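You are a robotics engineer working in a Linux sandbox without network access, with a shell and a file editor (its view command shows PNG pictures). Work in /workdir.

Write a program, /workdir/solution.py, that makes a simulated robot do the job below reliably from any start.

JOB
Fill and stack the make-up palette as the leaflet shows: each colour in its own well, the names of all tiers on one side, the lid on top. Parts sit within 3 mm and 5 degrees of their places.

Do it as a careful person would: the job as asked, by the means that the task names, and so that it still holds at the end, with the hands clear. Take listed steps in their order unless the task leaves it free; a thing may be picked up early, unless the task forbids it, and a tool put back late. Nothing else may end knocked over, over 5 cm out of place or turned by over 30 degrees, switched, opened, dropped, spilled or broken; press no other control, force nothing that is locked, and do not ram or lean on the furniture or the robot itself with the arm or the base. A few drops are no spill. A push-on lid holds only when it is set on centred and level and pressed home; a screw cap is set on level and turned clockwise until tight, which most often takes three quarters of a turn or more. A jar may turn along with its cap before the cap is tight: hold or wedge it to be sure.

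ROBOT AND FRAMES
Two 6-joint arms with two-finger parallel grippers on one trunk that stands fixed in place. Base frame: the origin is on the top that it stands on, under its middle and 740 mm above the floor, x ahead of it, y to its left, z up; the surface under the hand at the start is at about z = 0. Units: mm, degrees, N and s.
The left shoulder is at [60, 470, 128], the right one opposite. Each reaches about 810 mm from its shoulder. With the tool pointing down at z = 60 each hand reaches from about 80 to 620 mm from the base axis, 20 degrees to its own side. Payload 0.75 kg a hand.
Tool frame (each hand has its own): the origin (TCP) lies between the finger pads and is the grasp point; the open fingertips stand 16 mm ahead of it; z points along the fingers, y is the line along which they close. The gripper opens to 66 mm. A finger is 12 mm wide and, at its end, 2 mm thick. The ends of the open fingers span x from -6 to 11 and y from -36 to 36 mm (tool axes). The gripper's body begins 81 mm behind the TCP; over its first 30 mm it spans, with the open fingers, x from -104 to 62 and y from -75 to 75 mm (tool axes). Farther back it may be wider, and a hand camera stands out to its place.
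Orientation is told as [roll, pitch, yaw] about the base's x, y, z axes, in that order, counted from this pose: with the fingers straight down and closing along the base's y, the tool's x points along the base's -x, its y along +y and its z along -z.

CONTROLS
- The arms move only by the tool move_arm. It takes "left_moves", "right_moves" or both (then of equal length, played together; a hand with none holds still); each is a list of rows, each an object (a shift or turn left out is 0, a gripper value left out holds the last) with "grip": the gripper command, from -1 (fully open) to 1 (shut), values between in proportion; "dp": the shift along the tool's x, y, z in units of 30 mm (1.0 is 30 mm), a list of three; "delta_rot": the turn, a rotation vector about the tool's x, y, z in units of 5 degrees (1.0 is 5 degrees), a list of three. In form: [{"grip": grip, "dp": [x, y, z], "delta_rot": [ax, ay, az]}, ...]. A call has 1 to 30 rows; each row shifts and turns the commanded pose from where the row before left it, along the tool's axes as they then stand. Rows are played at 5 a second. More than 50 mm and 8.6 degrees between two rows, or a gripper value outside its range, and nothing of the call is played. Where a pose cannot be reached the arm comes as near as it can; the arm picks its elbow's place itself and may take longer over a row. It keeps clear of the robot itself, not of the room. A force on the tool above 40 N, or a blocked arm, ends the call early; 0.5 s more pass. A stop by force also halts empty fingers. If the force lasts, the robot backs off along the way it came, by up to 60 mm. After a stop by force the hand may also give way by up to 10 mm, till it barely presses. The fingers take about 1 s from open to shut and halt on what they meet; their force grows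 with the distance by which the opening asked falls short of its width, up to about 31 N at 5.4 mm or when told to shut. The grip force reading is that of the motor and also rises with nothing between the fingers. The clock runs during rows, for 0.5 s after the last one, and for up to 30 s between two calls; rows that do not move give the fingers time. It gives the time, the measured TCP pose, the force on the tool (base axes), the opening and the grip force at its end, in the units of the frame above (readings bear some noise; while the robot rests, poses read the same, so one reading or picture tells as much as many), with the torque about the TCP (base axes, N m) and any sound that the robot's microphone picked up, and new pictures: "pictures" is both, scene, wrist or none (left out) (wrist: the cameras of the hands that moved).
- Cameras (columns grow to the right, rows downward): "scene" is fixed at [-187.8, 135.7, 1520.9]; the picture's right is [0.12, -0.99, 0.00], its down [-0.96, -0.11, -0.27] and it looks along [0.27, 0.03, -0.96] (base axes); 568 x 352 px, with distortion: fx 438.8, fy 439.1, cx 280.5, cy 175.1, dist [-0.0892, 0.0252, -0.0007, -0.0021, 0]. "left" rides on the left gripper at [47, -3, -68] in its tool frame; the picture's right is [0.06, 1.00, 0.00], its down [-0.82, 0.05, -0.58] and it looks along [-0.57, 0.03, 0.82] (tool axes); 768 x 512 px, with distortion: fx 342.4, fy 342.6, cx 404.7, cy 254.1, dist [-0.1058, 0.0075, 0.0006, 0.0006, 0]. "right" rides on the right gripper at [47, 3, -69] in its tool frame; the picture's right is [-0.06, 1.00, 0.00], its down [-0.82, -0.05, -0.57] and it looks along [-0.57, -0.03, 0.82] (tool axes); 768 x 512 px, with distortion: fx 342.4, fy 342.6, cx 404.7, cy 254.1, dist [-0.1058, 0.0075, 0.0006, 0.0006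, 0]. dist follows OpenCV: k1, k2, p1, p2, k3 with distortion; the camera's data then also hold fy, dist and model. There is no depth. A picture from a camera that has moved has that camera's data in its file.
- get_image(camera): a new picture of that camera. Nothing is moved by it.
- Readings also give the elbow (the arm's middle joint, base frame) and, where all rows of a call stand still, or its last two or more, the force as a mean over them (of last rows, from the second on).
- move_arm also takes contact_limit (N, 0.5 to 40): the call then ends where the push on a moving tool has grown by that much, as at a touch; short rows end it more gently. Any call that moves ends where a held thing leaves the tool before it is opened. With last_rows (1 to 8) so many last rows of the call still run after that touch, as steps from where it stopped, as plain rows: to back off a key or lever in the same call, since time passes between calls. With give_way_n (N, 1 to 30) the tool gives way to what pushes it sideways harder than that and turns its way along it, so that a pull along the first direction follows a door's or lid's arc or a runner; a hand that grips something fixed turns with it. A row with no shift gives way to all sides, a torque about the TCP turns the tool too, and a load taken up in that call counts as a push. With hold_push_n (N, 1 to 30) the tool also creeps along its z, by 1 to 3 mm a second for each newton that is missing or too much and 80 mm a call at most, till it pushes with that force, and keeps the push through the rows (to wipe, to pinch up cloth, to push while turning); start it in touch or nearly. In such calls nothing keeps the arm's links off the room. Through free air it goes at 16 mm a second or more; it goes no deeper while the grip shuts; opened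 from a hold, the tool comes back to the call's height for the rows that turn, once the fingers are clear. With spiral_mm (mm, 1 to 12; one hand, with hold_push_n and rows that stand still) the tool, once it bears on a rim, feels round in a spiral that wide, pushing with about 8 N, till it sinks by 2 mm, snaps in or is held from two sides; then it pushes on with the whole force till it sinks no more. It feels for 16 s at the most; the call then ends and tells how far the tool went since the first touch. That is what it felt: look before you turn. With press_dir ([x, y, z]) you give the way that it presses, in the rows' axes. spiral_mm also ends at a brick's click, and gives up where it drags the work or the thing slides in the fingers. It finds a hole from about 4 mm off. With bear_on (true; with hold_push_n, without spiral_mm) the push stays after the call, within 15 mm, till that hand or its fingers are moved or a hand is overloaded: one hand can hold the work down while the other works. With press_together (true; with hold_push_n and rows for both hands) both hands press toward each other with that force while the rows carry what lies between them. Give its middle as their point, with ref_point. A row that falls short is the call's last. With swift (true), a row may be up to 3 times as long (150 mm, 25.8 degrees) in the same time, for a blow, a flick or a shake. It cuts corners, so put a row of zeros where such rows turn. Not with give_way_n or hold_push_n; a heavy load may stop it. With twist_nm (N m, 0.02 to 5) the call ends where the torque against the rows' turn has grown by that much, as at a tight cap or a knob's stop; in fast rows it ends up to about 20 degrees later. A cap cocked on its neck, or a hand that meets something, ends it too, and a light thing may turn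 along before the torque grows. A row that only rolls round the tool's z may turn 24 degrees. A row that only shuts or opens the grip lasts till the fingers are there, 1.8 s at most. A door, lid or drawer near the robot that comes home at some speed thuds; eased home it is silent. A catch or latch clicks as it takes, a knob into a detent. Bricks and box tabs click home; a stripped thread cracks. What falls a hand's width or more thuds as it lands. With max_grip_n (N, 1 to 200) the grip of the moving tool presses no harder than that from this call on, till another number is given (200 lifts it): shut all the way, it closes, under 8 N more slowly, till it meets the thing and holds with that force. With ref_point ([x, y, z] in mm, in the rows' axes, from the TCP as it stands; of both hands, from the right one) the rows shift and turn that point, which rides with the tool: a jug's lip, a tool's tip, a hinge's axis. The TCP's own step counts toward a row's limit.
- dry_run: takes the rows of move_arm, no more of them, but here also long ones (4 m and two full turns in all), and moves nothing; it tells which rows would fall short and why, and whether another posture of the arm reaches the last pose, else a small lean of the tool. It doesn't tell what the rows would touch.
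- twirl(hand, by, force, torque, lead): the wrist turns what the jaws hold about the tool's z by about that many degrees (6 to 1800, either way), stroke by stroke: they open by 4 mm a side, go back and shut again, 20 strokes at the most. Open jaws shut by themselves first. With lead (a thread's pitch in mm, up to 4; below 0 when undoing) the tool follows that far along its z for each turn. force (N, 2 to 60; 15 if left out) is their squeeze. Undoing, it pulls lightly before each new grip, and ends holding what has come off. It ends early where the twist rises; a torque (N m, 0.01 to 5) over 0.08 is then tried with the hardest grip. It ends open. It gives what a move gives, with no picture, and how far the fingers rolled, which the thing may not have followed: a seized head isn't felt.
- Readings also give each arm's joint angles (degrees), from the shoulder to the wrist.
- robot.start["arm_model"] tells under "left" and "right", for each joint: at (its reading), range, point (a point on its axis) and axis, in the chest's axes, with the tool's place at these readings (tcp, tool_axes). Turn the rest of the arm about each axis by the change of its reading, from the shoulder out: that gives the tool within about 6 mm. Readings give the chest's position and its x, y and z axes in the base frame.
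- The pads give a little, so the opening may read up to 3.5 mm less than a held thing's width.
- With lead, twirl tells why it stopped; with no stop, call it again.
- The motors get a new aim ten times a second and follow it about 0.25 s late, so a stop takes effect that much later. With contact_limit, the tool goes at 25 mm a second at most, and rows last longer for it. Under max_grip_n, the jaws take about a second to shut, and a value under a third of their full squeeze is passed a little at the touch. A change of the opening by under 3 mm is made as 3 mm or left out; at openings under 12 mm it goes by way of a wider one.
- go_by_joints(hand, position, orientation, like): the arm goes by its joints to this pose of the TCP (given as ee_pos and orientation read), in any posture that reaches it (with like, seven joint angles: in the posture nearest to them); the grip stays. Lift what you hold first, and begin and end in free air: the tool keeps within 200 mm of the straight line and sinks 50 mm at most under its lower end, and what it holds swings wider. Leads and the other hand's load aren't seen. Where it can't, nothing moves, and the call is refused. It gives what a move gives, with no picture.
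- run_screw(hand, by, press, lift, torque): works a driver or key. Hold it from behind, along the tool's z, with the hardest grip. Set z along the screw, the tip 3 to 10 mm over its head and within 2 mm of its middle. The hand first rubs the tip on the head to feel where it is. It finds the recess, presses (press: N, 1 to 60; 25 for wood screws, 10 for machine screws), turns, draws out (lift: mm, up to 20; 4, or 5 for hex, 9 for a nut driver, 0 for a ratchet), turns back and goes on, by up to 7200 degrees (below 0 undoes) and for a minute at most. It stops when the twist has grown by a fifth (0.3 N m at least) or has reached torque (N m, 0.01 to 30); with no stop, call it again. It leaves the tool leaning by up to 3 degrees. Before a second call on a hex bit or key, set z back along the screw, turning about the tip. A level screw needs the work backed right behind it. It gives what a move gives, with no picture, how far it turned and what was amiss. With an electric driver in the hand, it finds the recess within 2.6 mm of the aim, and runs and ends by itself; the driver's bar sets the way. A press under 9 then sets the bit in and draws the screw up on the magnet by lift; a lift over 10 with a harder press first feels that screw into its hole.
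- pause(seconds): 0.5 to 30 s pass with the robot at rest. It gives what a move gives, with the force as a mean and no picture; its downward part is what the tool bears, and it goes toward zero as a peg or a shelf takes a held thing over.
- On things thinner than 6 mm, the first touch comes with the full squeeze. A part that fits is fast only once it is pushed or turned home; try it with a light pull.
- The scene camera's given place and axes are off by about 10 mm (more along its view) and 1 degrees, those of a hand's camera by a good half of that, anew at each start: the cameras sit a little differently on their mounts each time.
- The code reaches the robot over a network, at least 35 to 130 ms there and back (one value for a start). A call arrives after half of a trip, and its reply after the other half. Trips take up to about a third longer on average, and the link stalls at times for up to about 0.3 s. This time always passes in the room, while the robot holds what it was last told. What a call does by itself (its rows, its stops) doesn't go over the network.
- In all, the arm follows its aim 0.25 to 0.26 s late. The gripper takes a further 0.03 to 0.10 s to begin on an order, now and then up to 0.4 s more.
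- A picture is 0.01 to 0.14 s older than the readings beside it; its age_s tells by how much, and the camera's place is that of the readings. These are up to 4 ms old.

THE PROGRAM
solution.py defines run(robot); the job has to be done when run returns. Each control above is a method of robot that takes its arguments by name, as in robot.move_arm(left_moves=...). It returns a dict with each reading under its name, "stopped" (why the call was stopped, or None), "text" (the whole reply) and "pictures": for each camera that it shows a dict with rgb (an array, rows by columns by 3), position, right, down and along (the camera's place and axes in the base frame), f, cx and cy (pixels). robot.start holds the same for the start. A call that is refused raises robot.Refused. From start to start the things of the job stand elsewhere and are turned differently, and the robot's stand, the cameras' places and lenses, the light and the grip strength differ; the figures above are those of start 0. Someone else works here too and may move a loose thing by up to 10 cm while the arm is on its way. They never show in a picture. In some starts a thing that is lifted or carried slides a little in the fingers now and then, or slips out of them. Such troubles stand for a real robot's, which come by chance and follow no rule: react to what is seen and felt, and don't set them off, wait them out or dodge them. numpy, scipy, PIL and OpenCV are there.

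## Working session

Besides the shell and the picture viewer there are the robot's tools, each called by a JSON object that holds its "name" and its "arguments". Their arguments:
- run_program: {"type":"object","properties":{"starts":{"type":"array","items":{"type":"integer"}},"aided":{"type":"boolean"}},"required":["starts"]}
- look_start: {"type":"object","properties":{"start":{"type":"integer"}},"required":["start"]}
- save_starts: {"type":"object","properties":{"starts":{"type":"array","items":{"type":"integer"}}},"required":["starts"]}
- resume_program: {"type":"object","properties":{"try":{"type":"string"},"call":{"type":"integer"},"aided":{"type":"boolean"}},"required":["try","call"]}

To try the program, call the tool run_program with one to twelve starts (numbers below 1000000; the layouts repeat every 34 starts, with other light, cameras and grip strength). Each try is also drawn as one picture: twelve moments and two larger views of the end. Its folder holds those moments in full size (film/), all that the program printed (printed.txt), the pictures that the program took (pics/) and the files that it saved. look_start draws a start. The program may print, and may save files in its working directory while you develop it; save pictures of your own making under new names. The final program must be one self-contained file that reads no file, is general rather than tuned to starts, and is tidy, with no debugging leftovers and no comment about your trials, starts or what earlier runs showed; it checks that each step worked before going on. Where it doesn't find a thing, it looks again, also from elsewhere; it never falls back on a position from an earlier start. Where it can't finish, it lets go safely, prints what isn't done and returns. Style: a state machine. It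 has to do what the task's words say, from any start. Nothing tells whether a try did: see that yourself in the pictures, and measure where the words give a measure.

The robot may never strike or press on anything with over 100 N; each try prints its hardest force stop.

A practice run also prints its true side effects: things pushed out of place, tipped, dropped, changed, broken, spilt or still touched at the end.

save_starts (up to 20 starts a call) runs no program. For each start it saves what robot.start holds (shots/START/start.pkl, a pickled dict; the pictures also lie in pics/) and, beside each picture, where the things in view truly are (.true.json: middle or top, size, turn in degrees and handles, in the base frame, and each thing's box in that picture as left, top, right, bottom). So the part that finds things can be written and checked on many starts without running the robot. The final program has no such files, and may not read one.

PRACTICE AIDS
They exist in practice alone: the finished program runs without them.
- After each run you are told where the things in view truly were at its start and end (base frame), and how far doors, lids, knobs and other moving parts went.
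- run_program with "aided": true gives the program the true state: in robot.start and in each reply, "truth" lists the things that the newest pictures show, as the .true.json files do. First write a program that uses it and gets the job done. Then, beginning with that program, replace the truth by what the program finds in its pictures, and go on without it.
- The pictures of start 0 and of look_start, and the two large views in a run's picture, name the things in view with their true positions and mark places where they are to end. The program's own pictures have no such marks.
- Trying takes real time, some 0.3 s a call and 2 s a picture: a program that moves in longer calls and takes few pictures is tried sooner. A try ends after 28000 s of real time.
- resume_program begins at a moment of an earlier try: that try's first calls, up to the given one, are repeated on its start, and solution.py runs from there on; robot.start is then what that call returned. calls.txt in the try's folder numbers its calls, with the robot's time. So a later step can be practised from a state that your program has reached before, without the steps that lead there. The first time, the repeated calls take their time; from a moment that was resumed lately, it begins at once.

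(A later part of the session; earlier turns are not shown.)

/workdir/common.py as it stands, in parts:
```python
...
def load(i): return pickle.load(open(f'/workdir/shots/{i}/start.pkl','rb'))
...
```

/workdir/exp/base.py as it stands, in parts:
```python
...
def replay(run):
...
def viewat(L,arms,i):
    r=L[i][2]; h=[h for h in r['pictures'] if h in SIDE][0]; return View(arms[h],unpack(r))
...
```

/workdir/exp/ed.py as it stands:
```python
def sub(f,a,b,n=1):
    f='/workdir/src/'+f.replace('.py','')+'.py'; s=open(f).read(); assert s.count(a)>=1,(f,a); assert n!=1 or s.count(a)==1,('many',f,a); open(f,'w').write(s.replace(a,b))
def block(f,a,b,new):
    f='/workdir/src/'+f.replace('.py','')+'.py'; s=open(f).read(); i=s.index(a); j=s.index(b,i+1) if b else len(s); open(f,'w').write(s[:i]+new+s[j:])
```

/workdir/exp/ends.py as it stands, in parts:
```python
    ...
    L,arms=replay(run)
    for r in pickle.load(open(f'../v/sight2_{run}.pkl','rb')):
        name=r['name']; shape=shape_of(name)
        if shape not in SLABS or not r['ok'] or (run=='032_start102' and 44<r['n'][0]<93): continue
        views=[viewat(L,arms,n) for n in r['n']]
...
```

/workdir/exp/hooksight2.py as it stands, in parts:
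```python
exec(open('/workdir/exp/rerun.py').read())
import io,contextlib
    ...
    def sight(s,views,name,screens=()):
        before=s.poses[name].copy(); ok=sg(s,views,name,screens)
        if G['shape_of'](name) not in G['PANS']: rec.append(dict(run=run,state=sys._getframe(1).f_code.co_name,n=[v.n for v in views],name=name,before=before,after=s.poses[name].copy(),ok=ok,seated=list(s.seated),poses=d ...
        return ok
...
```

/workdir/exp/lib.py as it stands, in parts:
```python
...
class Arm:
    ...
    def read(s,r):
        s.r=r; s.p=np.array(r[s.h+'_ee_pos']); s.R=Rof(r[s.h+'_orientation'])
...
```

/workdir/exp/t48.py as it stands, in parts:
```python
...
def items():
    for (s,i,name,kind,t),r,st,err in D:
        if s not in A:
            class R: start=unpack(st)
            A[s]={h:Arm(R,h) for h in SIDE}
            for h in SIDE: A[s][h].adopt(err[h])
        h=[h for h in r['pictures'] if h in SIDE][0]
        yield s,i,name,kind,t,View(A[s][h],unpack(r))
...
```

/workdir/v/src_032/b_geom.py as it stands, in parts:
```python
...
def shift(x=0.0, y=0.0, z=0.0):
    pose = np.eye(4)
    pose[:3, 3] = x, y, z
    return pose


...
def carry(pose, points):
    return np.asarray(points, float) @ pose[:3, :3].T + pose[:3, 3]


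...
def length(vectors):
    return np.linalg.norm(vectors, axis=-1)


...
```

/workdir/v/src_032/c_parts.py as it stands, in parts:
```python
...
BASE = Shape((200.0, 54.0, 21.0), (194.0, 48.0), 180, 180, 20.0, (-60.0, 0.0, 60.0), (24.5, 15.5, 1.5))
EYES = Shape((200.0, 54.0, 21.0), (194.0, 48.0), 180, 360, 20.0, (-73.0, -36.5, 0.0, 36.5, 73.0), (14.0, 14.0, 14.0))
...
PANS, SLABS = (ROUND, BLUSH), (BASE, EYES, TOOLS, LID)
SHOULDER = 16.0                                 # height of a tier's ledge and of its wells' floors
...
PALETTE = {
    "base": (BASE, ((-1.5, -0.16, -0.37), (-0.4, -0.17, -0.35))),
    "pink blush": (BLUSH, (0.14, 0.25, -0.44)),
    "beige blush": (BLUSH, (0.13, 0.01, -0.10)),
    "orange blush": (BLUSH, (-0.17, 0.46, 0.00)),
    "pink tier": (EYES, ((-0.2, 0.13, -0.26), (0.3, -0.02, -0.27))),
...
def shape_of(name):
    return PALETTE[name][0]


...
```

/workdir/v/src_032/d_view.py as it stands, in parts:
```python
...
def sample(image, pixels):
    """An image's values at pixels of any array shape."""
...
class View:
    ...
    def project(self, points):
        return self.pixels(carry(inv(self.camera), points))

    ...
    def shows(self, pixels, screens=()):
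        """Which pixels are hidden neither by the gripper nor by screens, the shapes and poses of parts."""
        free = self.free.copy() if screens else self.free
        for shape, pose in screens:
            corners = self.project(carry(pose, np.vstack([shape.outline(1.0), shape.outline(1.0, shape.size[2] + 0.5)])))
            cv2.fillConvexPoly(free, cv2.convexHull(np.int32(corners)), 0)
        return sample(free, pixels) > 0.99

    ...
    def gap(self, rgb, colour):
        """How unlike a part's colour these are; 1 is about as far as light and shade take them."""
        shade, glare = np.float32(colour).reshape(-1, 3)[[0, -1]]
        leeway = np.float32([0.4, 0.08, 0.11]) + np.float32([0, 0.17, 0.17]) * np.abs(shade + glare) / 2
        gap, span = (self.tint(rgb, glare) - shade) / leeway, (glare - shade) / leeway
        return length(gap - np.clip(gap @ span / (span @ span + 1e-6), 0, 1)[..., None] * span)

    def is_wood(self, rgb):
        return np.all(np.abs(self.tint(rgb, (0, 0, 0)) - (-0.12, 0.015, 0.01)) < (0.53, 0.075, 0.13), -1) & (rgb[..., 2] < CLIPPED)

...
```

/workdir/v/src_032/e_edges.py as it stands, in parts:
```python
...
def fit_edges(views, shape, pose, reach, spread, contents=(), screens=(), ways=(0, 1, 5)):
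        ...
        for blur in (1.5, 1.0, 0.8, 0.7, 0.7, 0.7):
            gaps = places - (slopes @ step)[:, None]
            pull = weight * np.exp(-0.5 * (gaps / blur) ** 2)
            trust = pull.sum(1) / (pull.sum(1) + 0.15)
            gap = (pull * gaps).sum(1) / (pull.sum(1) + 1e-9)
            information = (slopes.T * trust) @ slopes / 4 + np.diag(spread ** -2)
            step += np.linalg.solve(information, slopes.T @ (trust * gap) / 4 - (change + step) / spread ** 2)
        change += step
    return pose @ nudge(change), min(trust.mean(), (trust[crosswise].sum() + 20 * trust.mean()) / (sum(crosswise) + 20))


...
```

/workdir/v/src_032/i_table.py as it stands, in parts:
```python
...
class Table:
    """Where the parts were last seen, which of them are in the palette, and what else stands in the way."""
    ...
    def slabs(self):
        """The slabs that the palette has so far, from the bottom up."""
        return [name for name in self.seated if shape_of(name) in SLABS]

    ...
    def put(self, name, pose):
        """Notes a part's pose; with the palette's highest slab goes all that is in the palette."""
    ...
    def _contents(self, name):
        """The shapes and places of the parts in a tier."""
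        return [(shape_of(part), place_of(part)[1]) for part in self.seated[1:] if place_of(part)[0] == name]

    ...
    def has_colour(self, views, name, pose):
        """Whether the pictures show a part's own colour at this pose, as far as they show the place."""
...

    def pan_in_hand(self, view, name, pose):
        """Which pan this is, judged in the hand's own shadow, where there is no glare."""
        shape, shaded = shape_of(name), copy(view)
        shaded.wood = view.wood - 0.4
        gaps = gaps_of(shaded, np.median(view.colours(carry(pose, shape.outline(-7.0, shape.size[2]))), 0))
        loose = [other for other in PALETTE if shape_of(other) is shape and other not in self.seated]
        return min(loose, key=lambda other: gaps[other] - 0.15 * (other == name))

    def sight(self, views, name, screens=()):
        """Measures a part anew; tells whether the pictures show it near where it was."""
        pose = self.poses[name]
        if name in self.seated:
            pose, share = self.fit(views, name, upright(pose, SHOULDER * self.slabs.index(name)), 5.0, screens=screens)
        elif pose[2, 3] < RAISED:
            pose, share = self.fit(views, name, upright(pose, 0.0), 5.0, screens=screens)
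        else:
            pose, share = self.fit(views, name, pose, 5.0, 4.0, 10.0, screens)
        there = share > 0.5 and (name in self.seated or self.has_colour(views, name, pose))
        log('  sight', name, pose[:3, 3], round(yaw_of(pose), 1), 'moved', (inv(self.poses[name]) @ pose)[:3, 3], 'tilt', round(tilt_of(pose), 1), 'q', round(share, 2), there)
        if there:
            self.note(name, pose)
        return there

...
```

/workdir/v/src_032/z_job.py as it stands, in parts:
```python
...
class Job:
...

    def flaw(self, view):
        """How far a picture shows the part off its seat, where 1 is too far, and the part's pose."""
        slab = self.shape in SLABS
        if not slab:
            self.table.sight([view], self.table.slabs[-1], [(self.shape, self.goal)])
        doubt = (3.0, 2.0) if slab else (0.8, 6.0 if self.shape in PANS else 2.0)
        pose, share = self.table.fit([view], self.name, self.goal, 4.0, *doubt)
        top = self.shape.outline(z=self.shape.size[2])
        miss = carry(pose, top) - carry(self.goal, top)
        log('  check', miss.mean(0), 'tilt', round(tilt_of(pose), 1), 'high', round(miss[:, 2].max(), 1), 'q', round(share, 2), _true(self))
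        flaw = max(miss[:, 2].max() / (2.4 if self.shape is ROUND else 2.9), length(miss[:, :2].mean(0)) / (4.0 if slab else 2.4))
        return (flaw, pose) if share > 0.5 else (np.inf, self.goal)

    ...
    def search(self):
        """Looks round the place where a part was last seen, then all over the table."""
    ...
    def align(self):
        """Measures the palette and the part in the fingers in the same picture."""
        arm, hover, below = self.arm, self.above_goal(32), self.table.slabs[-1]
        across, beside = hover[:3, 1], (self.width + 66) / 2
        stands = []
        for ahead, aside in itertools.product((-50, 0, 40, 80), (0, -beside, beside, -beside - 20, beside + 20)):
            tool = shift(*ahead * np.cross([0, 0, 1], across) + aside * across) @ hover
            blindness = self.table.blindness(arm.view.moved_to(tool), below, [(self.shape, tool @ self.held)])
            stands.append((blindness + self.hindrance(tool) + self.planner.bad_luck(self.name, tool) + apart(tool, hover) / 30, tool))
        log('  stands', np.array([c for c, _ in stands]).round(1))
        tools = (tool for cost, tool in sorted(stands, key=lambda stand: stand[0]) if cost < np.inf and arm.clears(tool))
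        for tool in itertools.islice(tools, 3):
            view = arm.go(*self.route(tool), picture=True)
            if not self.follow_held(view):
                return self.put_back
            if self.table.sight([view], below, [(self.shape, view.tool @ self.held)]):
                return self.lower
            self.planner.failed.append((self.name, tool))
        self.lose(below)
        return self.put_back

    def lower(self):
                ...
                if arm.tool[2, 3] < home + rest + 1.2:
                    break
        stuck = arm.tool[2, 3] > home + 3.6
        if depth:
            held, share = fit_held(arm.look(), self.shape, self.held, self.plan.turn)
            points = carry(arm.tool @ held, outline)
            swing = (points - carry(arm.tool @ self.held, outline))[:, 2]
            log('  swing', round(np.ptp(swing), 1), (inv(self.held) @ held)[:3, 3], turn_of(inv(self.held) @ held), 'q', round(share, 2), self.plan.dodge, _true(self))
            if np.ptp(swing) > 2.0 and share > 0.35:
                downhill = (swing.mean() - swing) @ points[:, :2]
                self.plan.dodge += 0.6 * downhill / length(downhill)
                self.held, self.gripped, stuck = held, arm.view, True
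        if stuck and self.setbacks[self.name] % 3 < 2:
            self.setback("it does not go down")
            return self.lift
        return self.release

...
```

```bash
cd /workdir; cat > /tmp/e4.py <<'EOF'
import sys; sys.path.insert(0,'/workdir/exp')
from ed import *
sub('e_edges','(trust[crosswise].sum() + 20 * trust.mean()) / (sum(crosswise) + 20))','(trust[crosswise].sum() + 8 * trust.mean()) / (sum(crosswise) + 8))')
sub('i_table','''    def pan_in_hand(self''','''    def ends_there(self, view, name, pose, screens):
        """Whether a slab ends as the pose has it: no slice of its top shows the table, none beyond it the slab's colour."""
        shape, colour = PALETTE[name]
        contents = [(part, pose @ place) for part, place in self._contents(name)]
        everything = [(shape_of(other), place) for other, place in {**self.poses, name: pose}.items()]
        for slices, heights, hidden, wrong in ((np.arange(-93, 94, 6), shape.size[2], contents, -1),
                                               ((-106, 106), (0, SHOULDER), everything, 1)):
            points = np.stack(np.meshgrid(slices, np.linspace(-20, 20, 14), heights, indexing="ij"), -1)
            pixels = view.project(carry(pose, points))
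            rgb, shown = sample(view.rgb, pixels), view.shows(pixels, [*screens, *hidden])
            votes = 1 * (view.gap(rgb, colour) < 1.3) - view.is_wood(rgb)
            if np.any((shown & (votes == wrong)).sum((1, 2)) > 0.6 * shown.sum((1, 2)) + 2):
                return False
        return True

    def pan_in_hand(self''')
sub('i_table','''        there = share > 0.5 and (name in self.seated or self.has_colour(views, name, pose))
''','''        there = (share > 0.5 and (name in self.seated or self.has_colour(views, name, pose))
                 and (shape_of(name) not in SLABS or self.ends_there(views[-1], name, pose, screens)))
''')
EOF
python3 /tmp/e4.py; cd exp; cat > ends_c.py <<'EOF'
from base import *
import base
rng=np.random.default_rng(0); res=[]
base.log=lambda *a:None
for run in sys.argv[1:]:
    L,arms=replay(run)
    for r in pickle.load(open(f'../v/sight2_{run}.pkl','rb')):
        name=r['name']; shape=shape_of(name)
        if shape not in SLABS or (run=='032_start102' and 44<r['n'][0]<93): continue
        views=[viewat(L,arms,n) for n in r['n']]
        screens=[(shape_of(n),p) for n,p in r['screens']]
        pitch=60 if shape is BASE else 36.5 if shape is EYES else 94
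        for d in (0,pitch*rng.choice([-1,1]),rng.uniform(15,100)*rng.choice([-1,1])):
            if d and not r['ok']: continue
            tb=Table.__new__(Table); tb.seated=r['seated']; tb.poses=dict(r['poses']); tb.put(name,r['before']@shift(d))
            ok=tb.sight(views,name,screens); res.append((r['state'],d!=0,ok))
            if not d and not (ok and r['ok']): print(run,r['n'],r['state'],name,'was',r['ok'],'now',ok)
for st in sorted({r[0] for r in res}): print(st,*[np.mean([r[2] for r in res if r[:2]==(st,b)]).round(3) for b in (False,True)])
EOF
export OMP_NUM_THREADS=1 OPENBLAS_NUM_THREADS=1
(timeout 560 python3 ends_c.py 032_start102 032_start104 032_start106 032_start117 032_start118 032_start120 > /tmp/h1.txt 2>&1 &
timeout 560 python3 ends_c.py 030_start12 030_start27 030_start28 031_start29 031_start30 031_start32 > /tmp/h2.txt 2>&1 ; wait); cat /tmp/h1.txt /tmp/h2.txt | tail -n 40
```

```text
032_start104 [322] read_name white tier was False now False
032_start104 [370] align white tier was False now False
align 0.991 0.21
approach 1.0 0.087
flaw 1.0 0.114
grasp 1.0 0.188
read_name 0.972 0.171
030_start12 [41] read_name base was False now False
align 1.0 0.188
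approach 1.0 0.2
flaw 1.0 0.128
grasp 1.0 0.167
read_name 0.974 0.184
```

```bash
cd /workdir/exp; cat > ends_d.py <<'EOF'
from base import *
import base
base.log=lambda *a:None
ims=[]
for run in sys.argv[1:]:
    L,arms=replay(run)
    for r in pickle.load(open(f'../v/sight2_{run}.pkl','rb')):
        name=r['name']; shape=shape_of(name)
        if shape not in SLABS or r['state']!='approach': continue
        views=[viewat(L,arms,n) for n in r['n']]; v=views[-1]
        for d in (-36.5,36.5,-60,60):
            tb=Table.__new__(Table); tb.seated=r['seated']; tb.poses=dict(r['poses']); tb.put(name,r['before']@shift(d))
            if tb.sight(views,name):
                pose=tb.poses[name]; everything = [(shape_of(other), place) for other, place in tb.poses.items()]
                P=carry(pose,np.stack(np.meshgrid((-106,106), np.linspace(-20, 20, 14), (0,16), indexing="ij"), -1)); px=v.project(P); rgb=sample(v.rgb,px)
                print(run,r['n'],name,d,'shown',v.shows(px,everything).sum((1,2)),v.shows(px,[(shape,pose)]).sum((1,2)),'own',((v.gap(rgb,PALETTE[name][1])<1.3)&v.shows(px,[(shape,pose)])).sum((1,2)))
EOF
timeout 500 python3 ends_d.py 030_start12 030_start27 032_start117 031_start30
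```

```text
030_start12 [109] pink tier -36.5 shown [0 0] [0 0] own [0 0]
030_start12 [219] teal tier -36.5 shown [0 0] [0 0] own [0 0]
030_start27 [112] pink tier -36.5 shown [0 0] [0 0] own [0 0]
030_start27 [208] teal tier 36.5 shown [0 0] [14  0] own [14  0]
032_start117 [100] pink tier -36.5 shown [0 0] [0 0] own [0 0]
032_start117 [216] teal tier -36.5 shown [0 0] [0 0] own [0 0]
031_start30 [126] pink tier -36.5 shown [0 0] [0 0] own [0 0]
031_start30 [301] teal tier -36.5 shown [0 0] [0 0] own [0 0]
```

```bash
cd /workdir; cat > /tmp/e5.py <<'EOF'
import sys; sys.path.insert(0,'/workdir/exp')
from ed import *
sub('i_table','((-106, 106), (0, SHOULDER), everything, 1)','((-107, 107), (0, shape.size[2]), everything, 1)')
sub('z_job','''            if self.table.sight([view], below, [(self.shape, view.tool @ self.held)]):
                return self.lower
''','''            if self.sight_palette(view, view.tool @ self.held):
                return self.lower
''')
sub('z_job','''    def flaw(self, view):
        """How far a picture shows the part off its seat, where 1 is too far, and the part's pose."""
        slab = self.shape in SLABS
        if not slab:
            self.table.sight([view], self.table.slabs[-1], [(self.shape, self.goal)])
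''','''    def sight_palette(self, view, pose):
        """Measures the palette past the part at this pose; it counts as missing till it is seen again."""
        top = self.table.slabs[-1]
        there = self.table.sight([view], top, [(self.shape, pose)])
        self.missing = self.missing - {top} if there else self.missing | {top}
        return there

    def flaw(self, view):
        """How far a picture shows the part off its seat, where 1 is too far, and the part's pose."""
        slab = self.shape in SLABS
        if not slab and not self.sight_palette(view, self.goal):
            return np.inf, self.goal
''')
sub('z_job','''            if np.ptp(swing) > 2.0 and share > 0.35:
                downhill = (swing.mean() - swing) @ points[:, :2]
                self.plan.dodge += 0.6 * downhill / length(downhill)
                self.held, self.gripped, stuck = held, arm.view, True
''','''            if share > 0.35 and (np.ptp(swing) > 2.0 or swing.mean() > 3.0):
                downhill = (swing.mean() - swing) @ points[:, :2]
                self.plan.dodge += 0.6 * (np.ptp(swing) > 2.0) * downhill / length(downhill)
                self.held, self.gripped, stuck = held, arm.view, True
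''')
EOF
python3 /tmp/e5.py; cd exp
export OMP_NUM_THREADS=1 OPENBLAS_NUM_THREADS=1
(timeout 560 python3 ends_c.py 032_start102 032_start104 032_start106 032_start117 032_start118 032_start120 > /tmp/h1.txt 2>&1 &
timeout 560 python3 ends_c.py 030_start12 030_start27 030_start28 031_start29 031_start30 031_start32 > /tmp/h2.txt 2>&1 ; wait); cat /tmp/h1.txt /tmp/h2.txt | tail -n 40; cd ..; grep -h "  swing" runs/03[012]*/out.txt | python3 -c "
import sys,re,numpy as np
z=[(float(re.search(r'\[(.*?)\]',l)[1].split()[2]),float(l.split()[1])) for l in sys.stdin]; z=np.array(z); print(len(z),np.sort(z[z[:,1]<2,0])[-12:])"; sed -n 100,330p runs/032_start102/out.txt | grep -v "^CHOOSE\|stands\|  at \|^INSPECT\|^PREPARE" | cut -c1-150 | head -90
```

```text
032_start104 [322] read_name white tier was False now False
032_start104 [370] align white tier was False now False
align 0.991 0.156
approach 1.0 0.022
flaw 1.0 0.078
grasp 1.0 0.042
read_name 0.972 0.2
030_start12 [41] read_name base was False now False
031_start29 [420] align white tier was True now False
align 0.992 0.15
approach 1.0 0.067
flaw 1.0 0.059
grasp 1.0 0.0
read_name 0.974 0.132
282 [1.95 2.04 2.13 2.26 2.52 2.57 2.62 2.78 3.08 3.27 3.87 4.91]
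  gripped 29.4 [-1.12 -0.04  0.85] [-0.26  0.28 -0.09] q 0.78 tips 4.4
LIFT beige blush [call 98]
ALIGN beige blush [call 99]
  sight base [324.41 177.31  -0.31] -91.1 moved [-0.24 -0.73  0.6 ] tilt 0.0 q 0.7 True
LOWER beige blush [call 100]
  down [ 0.01 -0.98  3.61] tips 4.4 F [-1.8, 0.3, 10.3]
  down [ 0.1  -1.09  1.33] tips 4.4 F [-2.2, 0.6, 14.6]
  swing 15.9 [-1.49 -0.1   6.6 ] [ 0.04 19.33  0.18] q 0.72 (0.0, 0.0) TRUE [1. 0. 0.] yaw 180 tilt 19
beige blush: it does not go down
LIFT beige blush [call 106]
ALIGN beige blush [call 107]
beige blush: it does not sit well in the fingers
PUT_BACK beige blush [call 108]
LIFT beige blush [call 109]
LOWER beige blush [call 111]
  down [ 1.14 -0.14  3.41] tips -2.8 F [3.9, -2.4, 14.5]
RELEASE beige blush [call 114]
  plan left turn 0 0 lean (10, 0) cost 1.2 spot False
APPROACH beige blush [call 117]
  sight beige blush [366.31 482.67  -0.64] 158.5 moved [-1.43  0.68 -0.85] tilt 0.0 q 1.0 True
GRASP beige blush [call 119]
  sight beige blush [366.26 482.71  -0.03] 158.5 moved [ 0.06 -0.02  0.61] tilt 0.0 q 1.0 True
  gripped 29.4 [-0.29  0.    0.56] [-0.42  0.11  0.03] q 0.72 tips 4.2
LIFT beige blush [call 122]
ALIGN beige blush [call 123]
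  sight base [324.61 177.23   0.02] -91.2 moved [0.07 0.21 0.33] tilt 0.0 q 0.72 True
LOWER beige blush [call 125]
  held [-1.14 -0.02 -1.04] [0.01 7.69 0.21] slid 4.5 q 0.75 opening 29.4
  down [ 0.08 -1.53  4.21] tips 5.9 F [-2.0, -0.4, 10.9]
  down [ 0.26 -1.65  1.77] tips 5.9 F [0.0, -2.3, 10.6]
  down [ 0.24 -1.96 -0.61] tips 5.9 F [-2.1, -1.0, 15.2]
  swing 9.7 [-4.57  0.14  6.89] [ 0.02 11.65  0.06] q 0.53 (0.0, 0.0) TRUE [1. 0. 0.] yaw 179 tilt 19
beige blush: it does not go down
LIFT beige blush [call 132]
ALIGN beige blush [call 133]
beige blush: it does not sit well in the fingers
PUT_BACK beige blush [call 134]
LIFT beige blush [call 135]
LOWER beige blush [call 138]
  down [ 0.59 -0.05  0.9 ] tips -0.7 F [0.3, -1.2, 8.0]
RELEASE beige blush [call 141]
  plan left turn 90 0 lean (0, 0) cost 2.8 spot False
APPROACH beige blush [call 144]
  sight beige blush [364.16 481.42  -0.8 ] 157.7 moved [ 1.35  0.69 -0.96] tilt 0.0 q 1.0 True
GRASP beige blush [call 146]
  sight beige blush [364.09 481.45  -0.03] 157.7 moved [0.08 0.01 0.78] tilt 0.0 q 1.0 True
  gripped 47.4 [-0.12 -0.17 -0.33] [-0.33  0.27  0.04] q 0.72 tips 5.5
LIFT beige blush [call 149]
ALIGN beige blush [call 150]
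  sight base [324.69 177.34  -0.28] -91.2 moved [-0.1   0.07 -0.29] tilt 0.0 q 0.68 True
LOWER beige blush [call 151]
  down [ 1.18 -4.2   9.91] tips 5.5 F [-1.2, -3.1, 26.3]
  down [ 1.65 -5.31  9.46] tips 5.5 F [-1.8, -4.1, 28.2]
  down [ 2.13 -6.03  9.3 ] tips 5.5 F [-1.9, -4.6, 32.9]
  swing 0.7 [-0.3   0.2   1.86] [-0.12  0.81 -1.21] q 0.53 (0.0, 0.0) TRUE [7.  2.1 9. ] yaw -179 tilt 4
RELEASE beige blush [call 161]
CHECK beige blush [call 163]
  sight base [324.65 177.45  -0.34] -91.2 moved [-0.12 -0.04 -0.06] tilt 0.0 q 0.7 True
  check [ 4.01 -0.08 -0.  ] tilt 5.4 high 2.4 q 0.22 TRUE [8.  2.1 5. ] yaw -178 tilt 15
  sight base [324.84 177.36  -0.45] -91.4 moved [ 0.09  0.19 -0.11] tilt 0.0 q 0.6 True
  check [ 2.02 -0.62  0.02] tilt 6.8 high 2.5 q 0.42 TRUE [8.  2.1 5. ] yaw -178 tilt 15
  sight base [324.76 177.3   -0.46] -91.1 moved [ 0.06 -0.08 -0.01] tilt 0.0 q 0.59 True
  check [2.24 4.57 0.07] tilt 8.1 high 3.4 q 0.31 TRUE [8.  2.1 5. ] yaw -178 tilt 15
beige blush: it does not sit in its place
  plan left turn 270 0 lean (0, 0) cost 3.6 spot False
APPROACH beige blush [call 167]
  sight beige blush [326.44 170.61  26.42] -90.2 moved [6.72 1.76 8.87] tilt 14.3 q 0.92 True
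GRASP beige blush [call 169]
  sight beige blush [326.75 170.52  26.67] -90.0 moved [0.02 0.31 0.27] tilt 14.4 q 1.0 True
  gripped 30.9 [-2.73 -2.2  -3.67] [-2.7  16.93  1.59] q 0.5 tips 2.3
beige blush: the fingers did not get it
  plan left turn 90 0 lean (0, 0) cost 2.8 spot False
APPROACH beige blush [call 175]
  sight beige blush [324.52 170.88  26.61] -89.5 moved [-0.34 -2.23 -0.14] tilt 5.6 q 0.5 False
beige blush: the beige blush is not where it was
SEARCH beige blush [call 178]
  found beige blush [327.2  152.74  20.54] 90.5
  plan left turn 180 0 lean (-10, 0) cost 6.2 spot False
APPROACH beige blush [call 180]
  sight beige blush [327.32 152.89  21.07] -89.2 moved [-0.14  0.12  0.53] tilt 0.6 q 0.96 True
GRASP beige blush [call 182]
  sight beige blush [327.45 152.92  21.12] -89.2 moved [-0.03  0.13  0.05] tilt 0.8 q 0.97 True
  gripped 29.4 [ 0.04 -0.13  1.2 ] [-0.68  0.72  0.08] q 0.78 tips 3.5
LIFT beige blush [call 185]
ALIGN beige blush [call 186]
  sight base [323.89 177.23  -0.31] -91.0 moved [ 0.09 -0.86  0.14] tilt 0.0 q 0.6 True
LOWER beige blush [call 187]
  down [ 0.26 -1.34  4.45] tips 3.5 F [0.4, -2.9, 10.2]
  down [ 0.35 -1.45  3.18] tips 3.5 F [0.5, -3.3, 11.2]
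  down [ 0.35 -1.45  2.27] tips 3.5 F [-1.2, 0.4, 19.0]
```

```bash
cd /workdir && ls && wc -l src/*.py && cat mk.sh && ./mk.sh && python3 -c "import ast;ast.parse(open('solution.py').read())" && ls runs | tail -20
```

```text
__pycache__
common.py
exp
mk.sh
pics
runs
shots
solution.py
src
start0
truecams.pkl
v
   17 src/a_head.py
  128 src/b_geom.py
   91 src/c_parts.py
  128 src/d_view.py
  191 src/e_edges.py
  151 src/f_find.py
  108 src/g_calib.py
  162 src/h_arm.py
  218 src/i_table.py
  147 src/j_plan.py
  441 src/z_job.py
 1782 total
#!/bin/bash
# mk.sh [experiment file]  -> solution.py with the dev harness; mk.sh final -> tidy program
cd /workdir
if [ "$1" = final ]; then cat src/*.py | grep -v '^ *log(' > solution.py
elif [ -n "$1" ]; then cat src/*.py "$@" exp/devtail.py > solution.py
else cat src/*.py exp/devtail.py > solution.py; fi
python -m py_compile solution.py
028_start9
029_start1
030_start1
030_start11
030_start12
030_start26
030_start27
030_start28
031_start14
031_start29
031_start30
031_start31
031_start32
031_start33
032_start102
032_start104
032_start106
032_start117
032_start118
032_start120
```

```bash
cd /workdir && cat src/z_job.py
```

```text
# ----------------------------------------------------------------------------------------- the job

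# Tool poses of the left arm: heading and distance from its shoulder, height, spin, pitch and roll.
PARKED = (10, 260, 260, 0, 0, 0)
SURVEY = [(-25, 380, 250, 80, -20, 0), (-35, 330, 120, 50, 0, 0), (-75, 250, 240, 110, 20, 0),
          (-60, 520, 110, 100, 0, 0), (-75, 520, 260, 80, 20, -10), (-55, 580, 220, 20, -20, 0),
          (-55, 480, 110, -20, 0, 0), (-65, 580, 190, -40, -20, 5), (-45, 380, 110, -120, 0, 0),
          (-65, 580, 180, -100, 20, 10), (-35, 580, 220, -150, 20, 0), (-10, 510, 290, -150, 20, -15),
          (-10, 240, 220, -120, 20, 0), (-25, 410, 240, -40, 20, 5), (-35, 240, 250, -20, 20, 10),
          (15, 240, 220, -80, -20, 0)]
PATIENCE = 10                                   # setbacks with one part before the job is given up


def lookout(hand, heading, distance, z, spin, pitch, roll):
    side = SIDE[hand]
    position = carry(level(*shoulder(hand)[:2], 0, side * heading), [distance, 0, z])
    return tool_pose(position, side * (heading + spin), pitch, side * roll)


class Job:
    """The state machine. Each state is a method that returns the next state, or None at the end."""

    def __init__(self, robot):
        self.robot = robot
        self.arms = [Arm(robot, hand) for hand in SIDE]
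        self.arm = self.arms[0]                 # the arm at work; the other one is parked
        self.views, self.table, self.planner = [], None, None
        self.name, self.plan = "base", None
        self.held = None                        # the pose of the part in the fingers, in the tool's frame
        self.gripped = None                     # the picture that shows it so
        self.missing, self.named = set(), set()
        self.setbacks = Counter()

    def run(self):
        state = self.survey
        while state:
            if self.setbacks[self.name] >= 2 * PATIENCE:
                state = self.finish
            try:
                log(f'{state.__name__.upper()} {self.name} [call {REC.n}]')
                state = state()
            except (Blocked, self.robot.Refused, ValueError, cv2.error) as reason:
                self.setback(f"{state.__name__} ended early ({reason})")
                state = self.recover if state != self.finish else None
        undone = [name for name in PALETTE if not self.table or name not in self.table.seated]
        print("Not in place: " + ", ".join(undone) if undone else "The palette is filled and closed.")

    def setback(self, what):
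        self.setbacks[self.name] += 1
        if self.planner:
            self.planner.failed.append((self.name, self.arm.tool))
        print(f"{self.name}: {what}")

    # Moves and measures that several states share.

    @property
    def shape(self):
        return shape_of(self.name)

    @property
    def width(self):
        return width_across(self.name, self.plan.turn)

    @property
    def goal(self):
        """Where the part in the fingers is to go."""
        return (self.table.seat(self.name) if self.plan.spot is None else self.plan.spot) @ rot(2, self.plan.end_turn)

    def above_goal(self, height):
        return shift(*self.plan.dodge, height) @ self.goal @ inv(self.held)

    def roomy(self, tool):
        """The tool pose nearest to this one that is well off the leaflet, the pole and the arm's foot."""
        for centre, radius in berths(self.arm.hand):
            out = tool[:2, 3] - centre
            tool = shift(*out * max(radius / length(out) - 1, 0)) @ tool
        return shift(min(self.table.front - 110 - tool[0, 3], 0)) @ tool

    def route(self, end):
        """Tool poses that lead to end above all parts, by way of places where the hand has room to turn."""
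        start, poses = self.arm.tool, [end]
        turn = length(turn_of(inv(start) @ end))
        if self.table and (apart(start, end) > 25 or turn > 20):
            above = [shift(z=max(self.table.height + 40 - pose[2, 3], 0)) @ pose for pose in (start, end)]
            detour = [self.roomy(pose) for pose in above] if apart(start, end) > 100 or turn > 20 else []
            for pose in (above[1], *detour[::-1], above[0]):
                if min(np.abs(pose - other).max() for other in (start, poses[0])) > 2:
                    poses.insert(0, pose)
        return poses

    def park(self):
        self.arm.go(*self.route(lookout(self.arm.hand, *PARKED)), opening=FULL_OPENING)

    def look_from(self, arm, tool):
        if arm is not self.arm:
            self.park()
            self.arm = arm
        return arm.go(*self.route(tool), picture=True, opening=FULL_OPENING)

    def holding(self):
        return self.width - 4 < self.arm.opening < self.width + 2

    def fingertips(self):
        """How high the lowest corner of the fingertips stands over the underside of the part that they hold."""
        corners = [(x, side * self.width / 2, TIP) for x in FINGER_EDGE[1:3, 0] for side in (-1, 1)]
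        return carry(inv(self.held), corners)[:, 2].min()

    def hindrance(self, tool):
        """The cost of a tool pose with the part in the fingers."""
        room = self.table.from_fixtures(carry(tool @ self.held, self.shape.outline())).min()
        return strain(self.arm, tool) + crowding(self.table, [tool], [self.width], [self.name])[0] + max(15 - room, 0) ** 2 / 5

    def follow_held(self, view):
        """Measures the part in the fingers anew; tells whether it can still be seated as it is held."""
        share = 1.0
        if looks_shifted(self.gripped, view, self.shape, self.held):
            held, share = fit_held(view, self.shape, self.held, self.plan.turn)
            log('  held', (inv(self.held) @ held)[:3, 3], turn_of(inv(self.held) @ held), 'slid', round(length(carry(held, self.shape.outline()) - carry(self.held, self.shape.outline())).max(), 1), 'q', round(share, 2), 'opening', self.arm.opening)
            if share > 0.35:
                self.held, self.gripped = held, view
        if share > 0.35 and self.holding() and (self.shape in SLABS or self.fingertips() > 1.5):
            return True
        self.setback("it does not sit well in the fingers")
        return False

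    def sight_palette(self, view, pose):
        """Measures the palette past the part at this pose; it counts as missing till it is seen again."""
        top = self.table.slabs[-1]
        there = self.table.sight([view], top, [(self.shape, pose)])
        self.missing = self.missing - {top} if there else self.missing | {top}
        return there

    def flaw(self, view):
        """How far a picture shows the part off its seat, where 1 is too far, and the part's pose."""
        slab = self.shape in SLABS
        if not slab and not self.sight_palette(view, self.goal):
            return np.inf, self.goal
        doubt = (3.0, 2.0) if slab else (0.8, 6.0 if self.shape in PANS else 2.0)
        pose, share = self.table.fit([view], self.name, self.goal, 4.0, *doubt)
        top = self.shape.outline(z=self.shape.size[2])
        miss = carry(pose, top) - carry(self.goal, top)
        log('  check', miss.mean(0), 'tilt', round(tilt_of(pose), 1), 'high', round(miss[:, 2].max(), 1), 'q', round(share, 2), _true(self))
        flaw = max(miss[:, 2].max() / (2.4 if self.shape is ROUND else 2.9), length(miss[:, :2].mean(0)) / (4.0 if slab else 2.4))
        return (flaw, pose) if share > 0.5 else (np.inf, self.goal)

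    def let_go(self):
        self.arm.grip(min(self.width + 12, FULL_OPENING))
        self.held = None
        self.arm.rise(4, self.shape.size[2] + 2)

    # The states.

    def survey(self):
        """Both hands look at the table from many sides, which also tells how the arms truly stand."""
        for self.arm in self.arms:
            self.arm.anchor()
            self.park()
        aside = np.array([4, -10, 10, 10, 0, 0]) * self.setbacks[self.name]
        for self.arm in self.arms:
            self.views += [self.arm.go(lookout(self.arm.hand, *row + aside), picture=True) for row in SURVEY]
            self.park()
        if not calibrate(self.arms, self.views):
            self.setback("the pictures of the table do not agree")
            return self.survey if self.setbacks[self.name] < 3 else None
        self.table = Table(self.views)
        self.planner = Planner(self.arms, self.table)
        self.missing, self.views = set(PALETTE) - set(self.table.poses), []
        log('  missing', self.missing, 'front', self.table.front)
        return self.choose

    def choose(self):
        """Takes up the next part of the leaflet, once it and the palette are known."""
        todo = [name for name in PALETTE if name not in self.table.seated]
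        if not todo:
            return self.finish
        for self.name in (self.table.slabs[-1], todo[0]):
            if self.setbacks[self.name] >= PATIENCE:
                return self.finish
            if self.name in self.missing:
                return self.search
            if self.shape.wells and self.name not in self.named:
                return self.read_name
        self.arm.anchor()
        return self.make_room if self.shape in SLABS else self.prepare

    def make_room(self):
        """Before the palette grows higher, moves away the parts that it would hem in."""
        for name in list(PALETTE)[list(PALETTE).index(self.name) + 1:]:
            if name in self.missing and self.setbacks[name] < 3:
                self.name = name
                return self.search
            if self.setbacks[name] < 3 and (plan := self.planner.to_safety(name)):
                self.name, self.plan = name, plan
                log('  safety', name, self.plan.arm.hand, 'cost', round(self.plan.cost, 1), 'spot', self.plan.spot[:2, 3])
                return self.approach
        return self.prepare

    def prepare(self):
        """Picks the arm and the grasp."""
        self.plan = self.planner.to_seat(self.name)
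        log('  plan', self.plan.arm.hand, 'turn', self.plan.turn, self.plan.end_turn, 'lean', self.plan.lean, 'cost', round(self.plan.cost, 1), 'spot', self.plan.spot is not None and self.plan.spot[:2, 3])
        if self.plan.cost == np.inf:
            self.setback("it cannot be gripped where it is thought to be")
            self.missing.add(self.name)
            return self.choose
        return self.approach

    def lose(self, name):
        self.setback(f"the {name} is not where it was")
        self.missing.add(name)
        return self.choose

    def search(self):
        """Looks round the place where a part was last seen, then all over the table."""
        stands, views, before = [], [], self.table.poses.get(self.name)
        if before is not None:
            for yaw in (0, 180, 90, 270):
                stands += self.planner.vantage(self.name, before[:3, 3], 150, yaw + np.array([0, -30, 30]), (0, -15))
        aside = np.array([4, -10, 10, 10, 0, 0]) * (1 + self.setbacks[self.name] % 3)
        stands += [(arm, lookout(arm.hand, *row + aside)) for arm in self.arms for row in SURVEY]
        for arm, tool in stands:
            views = views[-3:] + [self.look_from(arm, tool)]
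            self.table.note_pans(views[-1:], but=self.name)
            if self.table.find(views[-1:] if self.shape in PANS else views, self.name):
                self.missing.remove(self.name)
                if before is None or abs(wrap(yaw_of(before) - yaw_of(self.table.poses[self.name]))) > 30:
                    self.named.discard(self.name)
                return self.choose
        self.setbacks[self.name] += PATIENCE // 2
        self.setback("it is nowhere to be seen")
        return self.choose

    def read_name(self):
        """Looks at a tier's long sides till it is plain which of them bears the name."""
        sides = []
        for turn in (0, 180):
            side = self.table.poses[self.name] @ rot(2, turn) @ shift(0, -self.shape.size[1] / 2, SHOULDER / 2)
            yaws = yaw_of(side) + 90 + np.array([0, -25, 25, -45, 45])
            sides += [(turn, *stand) for stand in self.planner.vantage(self.name, side[:3, 3], 85, yaws, (-15, -5, -25))]
        strengths = {}
        for turn, arm, tool in sorted(sides, key=lambda side: side[1] is not self.arm):
            view = self.look_from(arm, tool)
            if not self.table.sight([view], self.name):
                return self.lose(self.name)
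            strengths[turn] = lettering(view, self.table.poses[self.name] @ rot(2, turn))
            log('  lettering', strengths)
            if strengths[turn] > LEGIBLE:
                break
        if not strengths:
            self.setback("its sides cannot be seen")
            return self.finish
        turn = max((0, 180), key=lambda turn: strengths.get(turn, LEGIBLE / 2))
        self.table.put(self.name, self.table.poses[self.name] @ rot(2, turn))
        self.named.add(self.name)
        return self.choose

    def approach(self):
        """Hovers over the part and makes sure that it and its neighbours lie as planned."""
        name, table, before = self.name, self.table, self.table.poses[self.name]
        target = upright(before) @ self.plan.grasp
        crowded = crowding(table, [target], [self.width + 14], [name])[0]
        hover = shift(z=HOVER) @ target
        views = [self.look_from(self.plan.arm, hover @ shift(y=45))] if before[2, 3] >= RAISED else []
        views.append(self.look_from(self.plan.arm, hover))
        table.note_pans(views, but=name)
        if not table.sight(views, name):
            return self.lose(name)
        if crowding(table, [target], [self.width + 14], [name])[0] > crowded + 3:
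            self.setback("its neighbours have moved")
            return self.choose
        return self.grasp

    def grasp(self):
        """Takes a last look from just above the part, goes down and grips it."""
        arm, name, table = self.arm, self.name, self.table
        above = shift(z=24) @ upright(table.poses[name]) @ self.plan.grasp
        if not table.sight([arm.go(above, picture=True, opening=min(self.width + 16, FULL_OPENING))], name):
            return self.lose(name)
        pose = table.poses[name]
        target = upright(pose) @ self.plan.grasp
        arm.go(target)
        for _ in range(2):
            if abs(arm.tool[2, 3] - target[2, 3]) > 1.8:
                arm.go(shift(z=0.25 * (arm.tool[2, 3] - target[2, 3])) @ target)
        log('  at grasp', arm.tool[:3, 3] - target[:3, 3])
        if arm.tool[2, 3] < target[2, 3] + 5:
            view = arm.grip(0, self.shape.force, picture=True)
            aside = carry(inv(view.tool) @ pose, [0, 0, GRIP_HEIGHT])[1]
            centred = shift(*-aside * view.tool[:3, 1]) @ pose
            pose, share = table.fit([view], name, centred, 4.0, 0.7, 1.0 + tilt_of(pose) + abs(self.plan.lean[1]) / 3)
            self.held, self.gripped = inv(view.tool) @ pose, view
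            log('  gripped', arm.opening, (self.plan.grasp @ self.held)[:3, 3], turn_of(self.plan.grasp @ self.held), 'q', round(share, 2), 'tips', round(self.fingertips(), 1))
            if self.holding() and share > 0.35:
                table.poses[name] = pose
                return self.inspect
        self.setback("the fingers did not get it")
        self.let_go()
        return self.choose

    def inspect(self):
        """Makes sure that the fingers have the right part, and have it at the right height."""
        name, table, pose = self.name, self.table, self.table.poses[self.name]
        other = table.pan_in_hand(self.arm.view, name, pose) if self.shape in PANS else name
        if other != name:
            self.let_go()
            table.poses[other] = pose
            self.missing.discard(other)
            return self.lose(name)
        if pose[2, 3] < RAISED and not 2.5 < self.fingertips() < min(self.shape.size[2] - 3, 10) and self.setbacks[name] % 3 < 2:
            self.setback("the fingers are not at the right height")
            self.let_go()
            return self.grasp
        return self.lift

    def lift(self):
        """Lifts the part and takes it over its goal."""
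        self.arm.rise(4, 30)
        if self.plan.spot is not None:
            self.arm.go(*self.route(self.above_goal(30)))
            return self.lower
        return self.align

    def align(self):
        """Measures the palette and the part in the fingers in the same picture."""
        arm, hover, below = self.arm, self.above_goal(32), self.table.slabs[-1]
        across, beside = hover[:3, 1], (self.width + 66) / 2
        stands = []
        for ahead, aside in itertools.product((-50, 0, 40, 80), (0, -beside, beside, -beside - 20, beside + 20)):
            tool = shift(*ahead * np.cross([0, 0, 1], across) + aside * across) @ hover
            blindness = self.table.blindness(arm.view.moved_to(tool), below, [(self.shape, tool @ self.held)])
            stands.append((blindness + self.hindrance(tool) + self.planner.bad_luck(self.name, tool) + apart(tool, hover) / 30, tool))
        log('  stands', np.array([c for c, _ in stands]).round(1))
        tools = (tool for cost, tool in sorted(stands, key=lambda stand: stand[0]) if cost < np.inf and arm.clears(tool))
        for tool in itertools.islice(tools, 3):
            view = arm.go(*self.route(tool), picture=True)
            if not self.follow_held(view):
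                return self.put_back
            if self.sight_palette(view, view.tool @ self.held):
                return self.lower
            self.planner.failed.append((self.name, tool))
        self.lose(below)
        return self.put_back

    def lower(self):
        """Lines the part up just above its goal, then sets it straight down."""
        arm, outline, seating = self.arm, self.shape.outline(), self.plan.spot is None
        arm.go(self.above_goal(32))
        view = arm.go(self.above_goal(13), picture=seating)
        if seating and not self.follow_held(view):
            return self.put_back
        for height in (11, 10, 9, 8):
            miss = length((carry(arm.tool @ self.held, outline) - carry(self.goal, outline))[:, :2] - self.plan.dodge).max()
            log('  at', height, 'miss', round(miss, 2), arm.tool[:3, 3] - self.above_goal(0)[:3, 3])
            if miss < (3.0 if not seating else 1.5 if self.shape in SLABS else 1.0):
                break
            arm.go(self.above_goal(height))
        depth = DEPTH if seating and self.shape not in SLABS else 0.0
        rest, home = max(depth - self.fingertips(), 0.0), self.above_goal(0)[2, 3]
        with suppress(Blocked):
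            for push in (0.5, 3.0, 6.0):
                arm.go(self.above_goal(rest - push), contact_limit=25)
                log('  down', arm.tool[:3, 3] - self.above_goal(0)[:3, 3], 'tips', round(self.fingertips(), 1), 'F', arm.reply[arm.hand + '_contact_force'])
                if arm.tool[2, 3] < home + rest + 1.2:
                    break
        stuck = arm.tool[2, 3] > home + 3.6
        if depth:
            held, share = fit_held(arm.look(), self.shape, self.held, self.plan.turn)
            points = carry(arm.tool @ held, outline)
            swing = (points - carry(arm.tool @ self.held, outline))[:, 2]
            log('  swing', round(np.ptp(swing), 1), (inv(self.held) @ held)[:3, 3], turn_of(inv(self.held) @ held), 'q', round(share, 2), self.plan.dodge, _true(self))
            if share > 0.35 and (np.ptp(swing) > 2.0 or swing.mean() > 3.0):
                downhill = (swing.mean() - swing) @ points[:, :2]
                self.plan.dodge += 0.6 * (np.ptp(swing) > 2.0) * downhill / length(downhill)
                self.held, self.gripped, stuck = held, arm.view, True
        if stuck and self.setbacks[self.name] % 3 < 2:
            self.setback("it does not go down")
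            return self.lift
        return self.release

    def put_back(self):
        """Returns the part to where it was taken from or, if that was not the bare table, to a free spot."""
        self.arm.grip(0, self.shape.force)
        if not self.holding():
            return self.recover
        spot = upright(self.table.poses[self.name])
        if spot[2, 3] >= RAISED:
            spots = [free @ rot(2, turn) for free in self.planner.free_spots(self.name, 6) for turn in range(0, 360, self.shape.step)]
            spot = min(spots, key=lambda free: self.hindrance(free @ inv(self.held)), default=spot)
        self.plan.spot, self.plan.end_turn = spot, 0
        return self.lift

    def release(self):
        self.table.poses[self.name] = self.goal
        self.let_go()
        return self.check if self.plan.spot is None else self.choose

    def check(self):
        """Looks whether the part sits down in its place, from three sides if that is in doubt."""
        name, table = self.name, self.table
        looks = [self.flaw(self.arm.rise(32, picture=True, opening=FULL_OPENING))]
        if looks[0][0] > 0.75:
            top, yaw = carry(self.goal, [0, 0, self.shape.size[2]]), yaw_of(self.arm.tool @ POINTING_DOWN)
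            for turn in (50, -50):
                for stand in self.planner.vantage(name, top, 65, yaw + turn * np.array([1, 0.5, 1.5, 2, 3]), (0, -10, 10)):
                    looks.append(self.flaw(self.look_from(*stand)))
        flaw, pose = sorted(looks, key=lambda look: look[0])[len(looks) // 2]
        if flaw < (1.0 if self.setbacks[name] < 4 else 1.2):
            table.seated.append(name)
            table.put(table.slabs[-1], upright(pose) if self.shape in SLABS else table.poses[table.slabs[-1]])
        else:
            self.setback("it does not sit in its place")
            table.poses[name] = shift(z=2.0) @ pose
        return self.choose

    def recover(self):
        """Goes on after a move that ended early, or after the part has left the fingers."""
        if not self.table:
            return self.survey if self.setbacks[self.name] < 3 else None
        if self.held is not None:
            self.arm.grip(0, self.shape.force)
            log('  opening', self.arm.opening)
            if self.holding():
                return self.put_back
            self.table.poses[self.name] = upright(self.arm.tool @ self.held, 0.0)
            self.held = None
            self.lose(self.name)
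        self.arm.rise(4, 40)
        return self.choose

    def finish(self):
        """Sets down what the fingers may still hold, and takes the hand away."""
        if self.held is not None:
            with suppress(Blocked):
                self.arm.go(upright(self.arm.tool @ self.held, 0.0) @ inv(self.held), contact_limit=20)
            self.let_go()
        self.park()


def run(robot):
    Job(robot).run()
```

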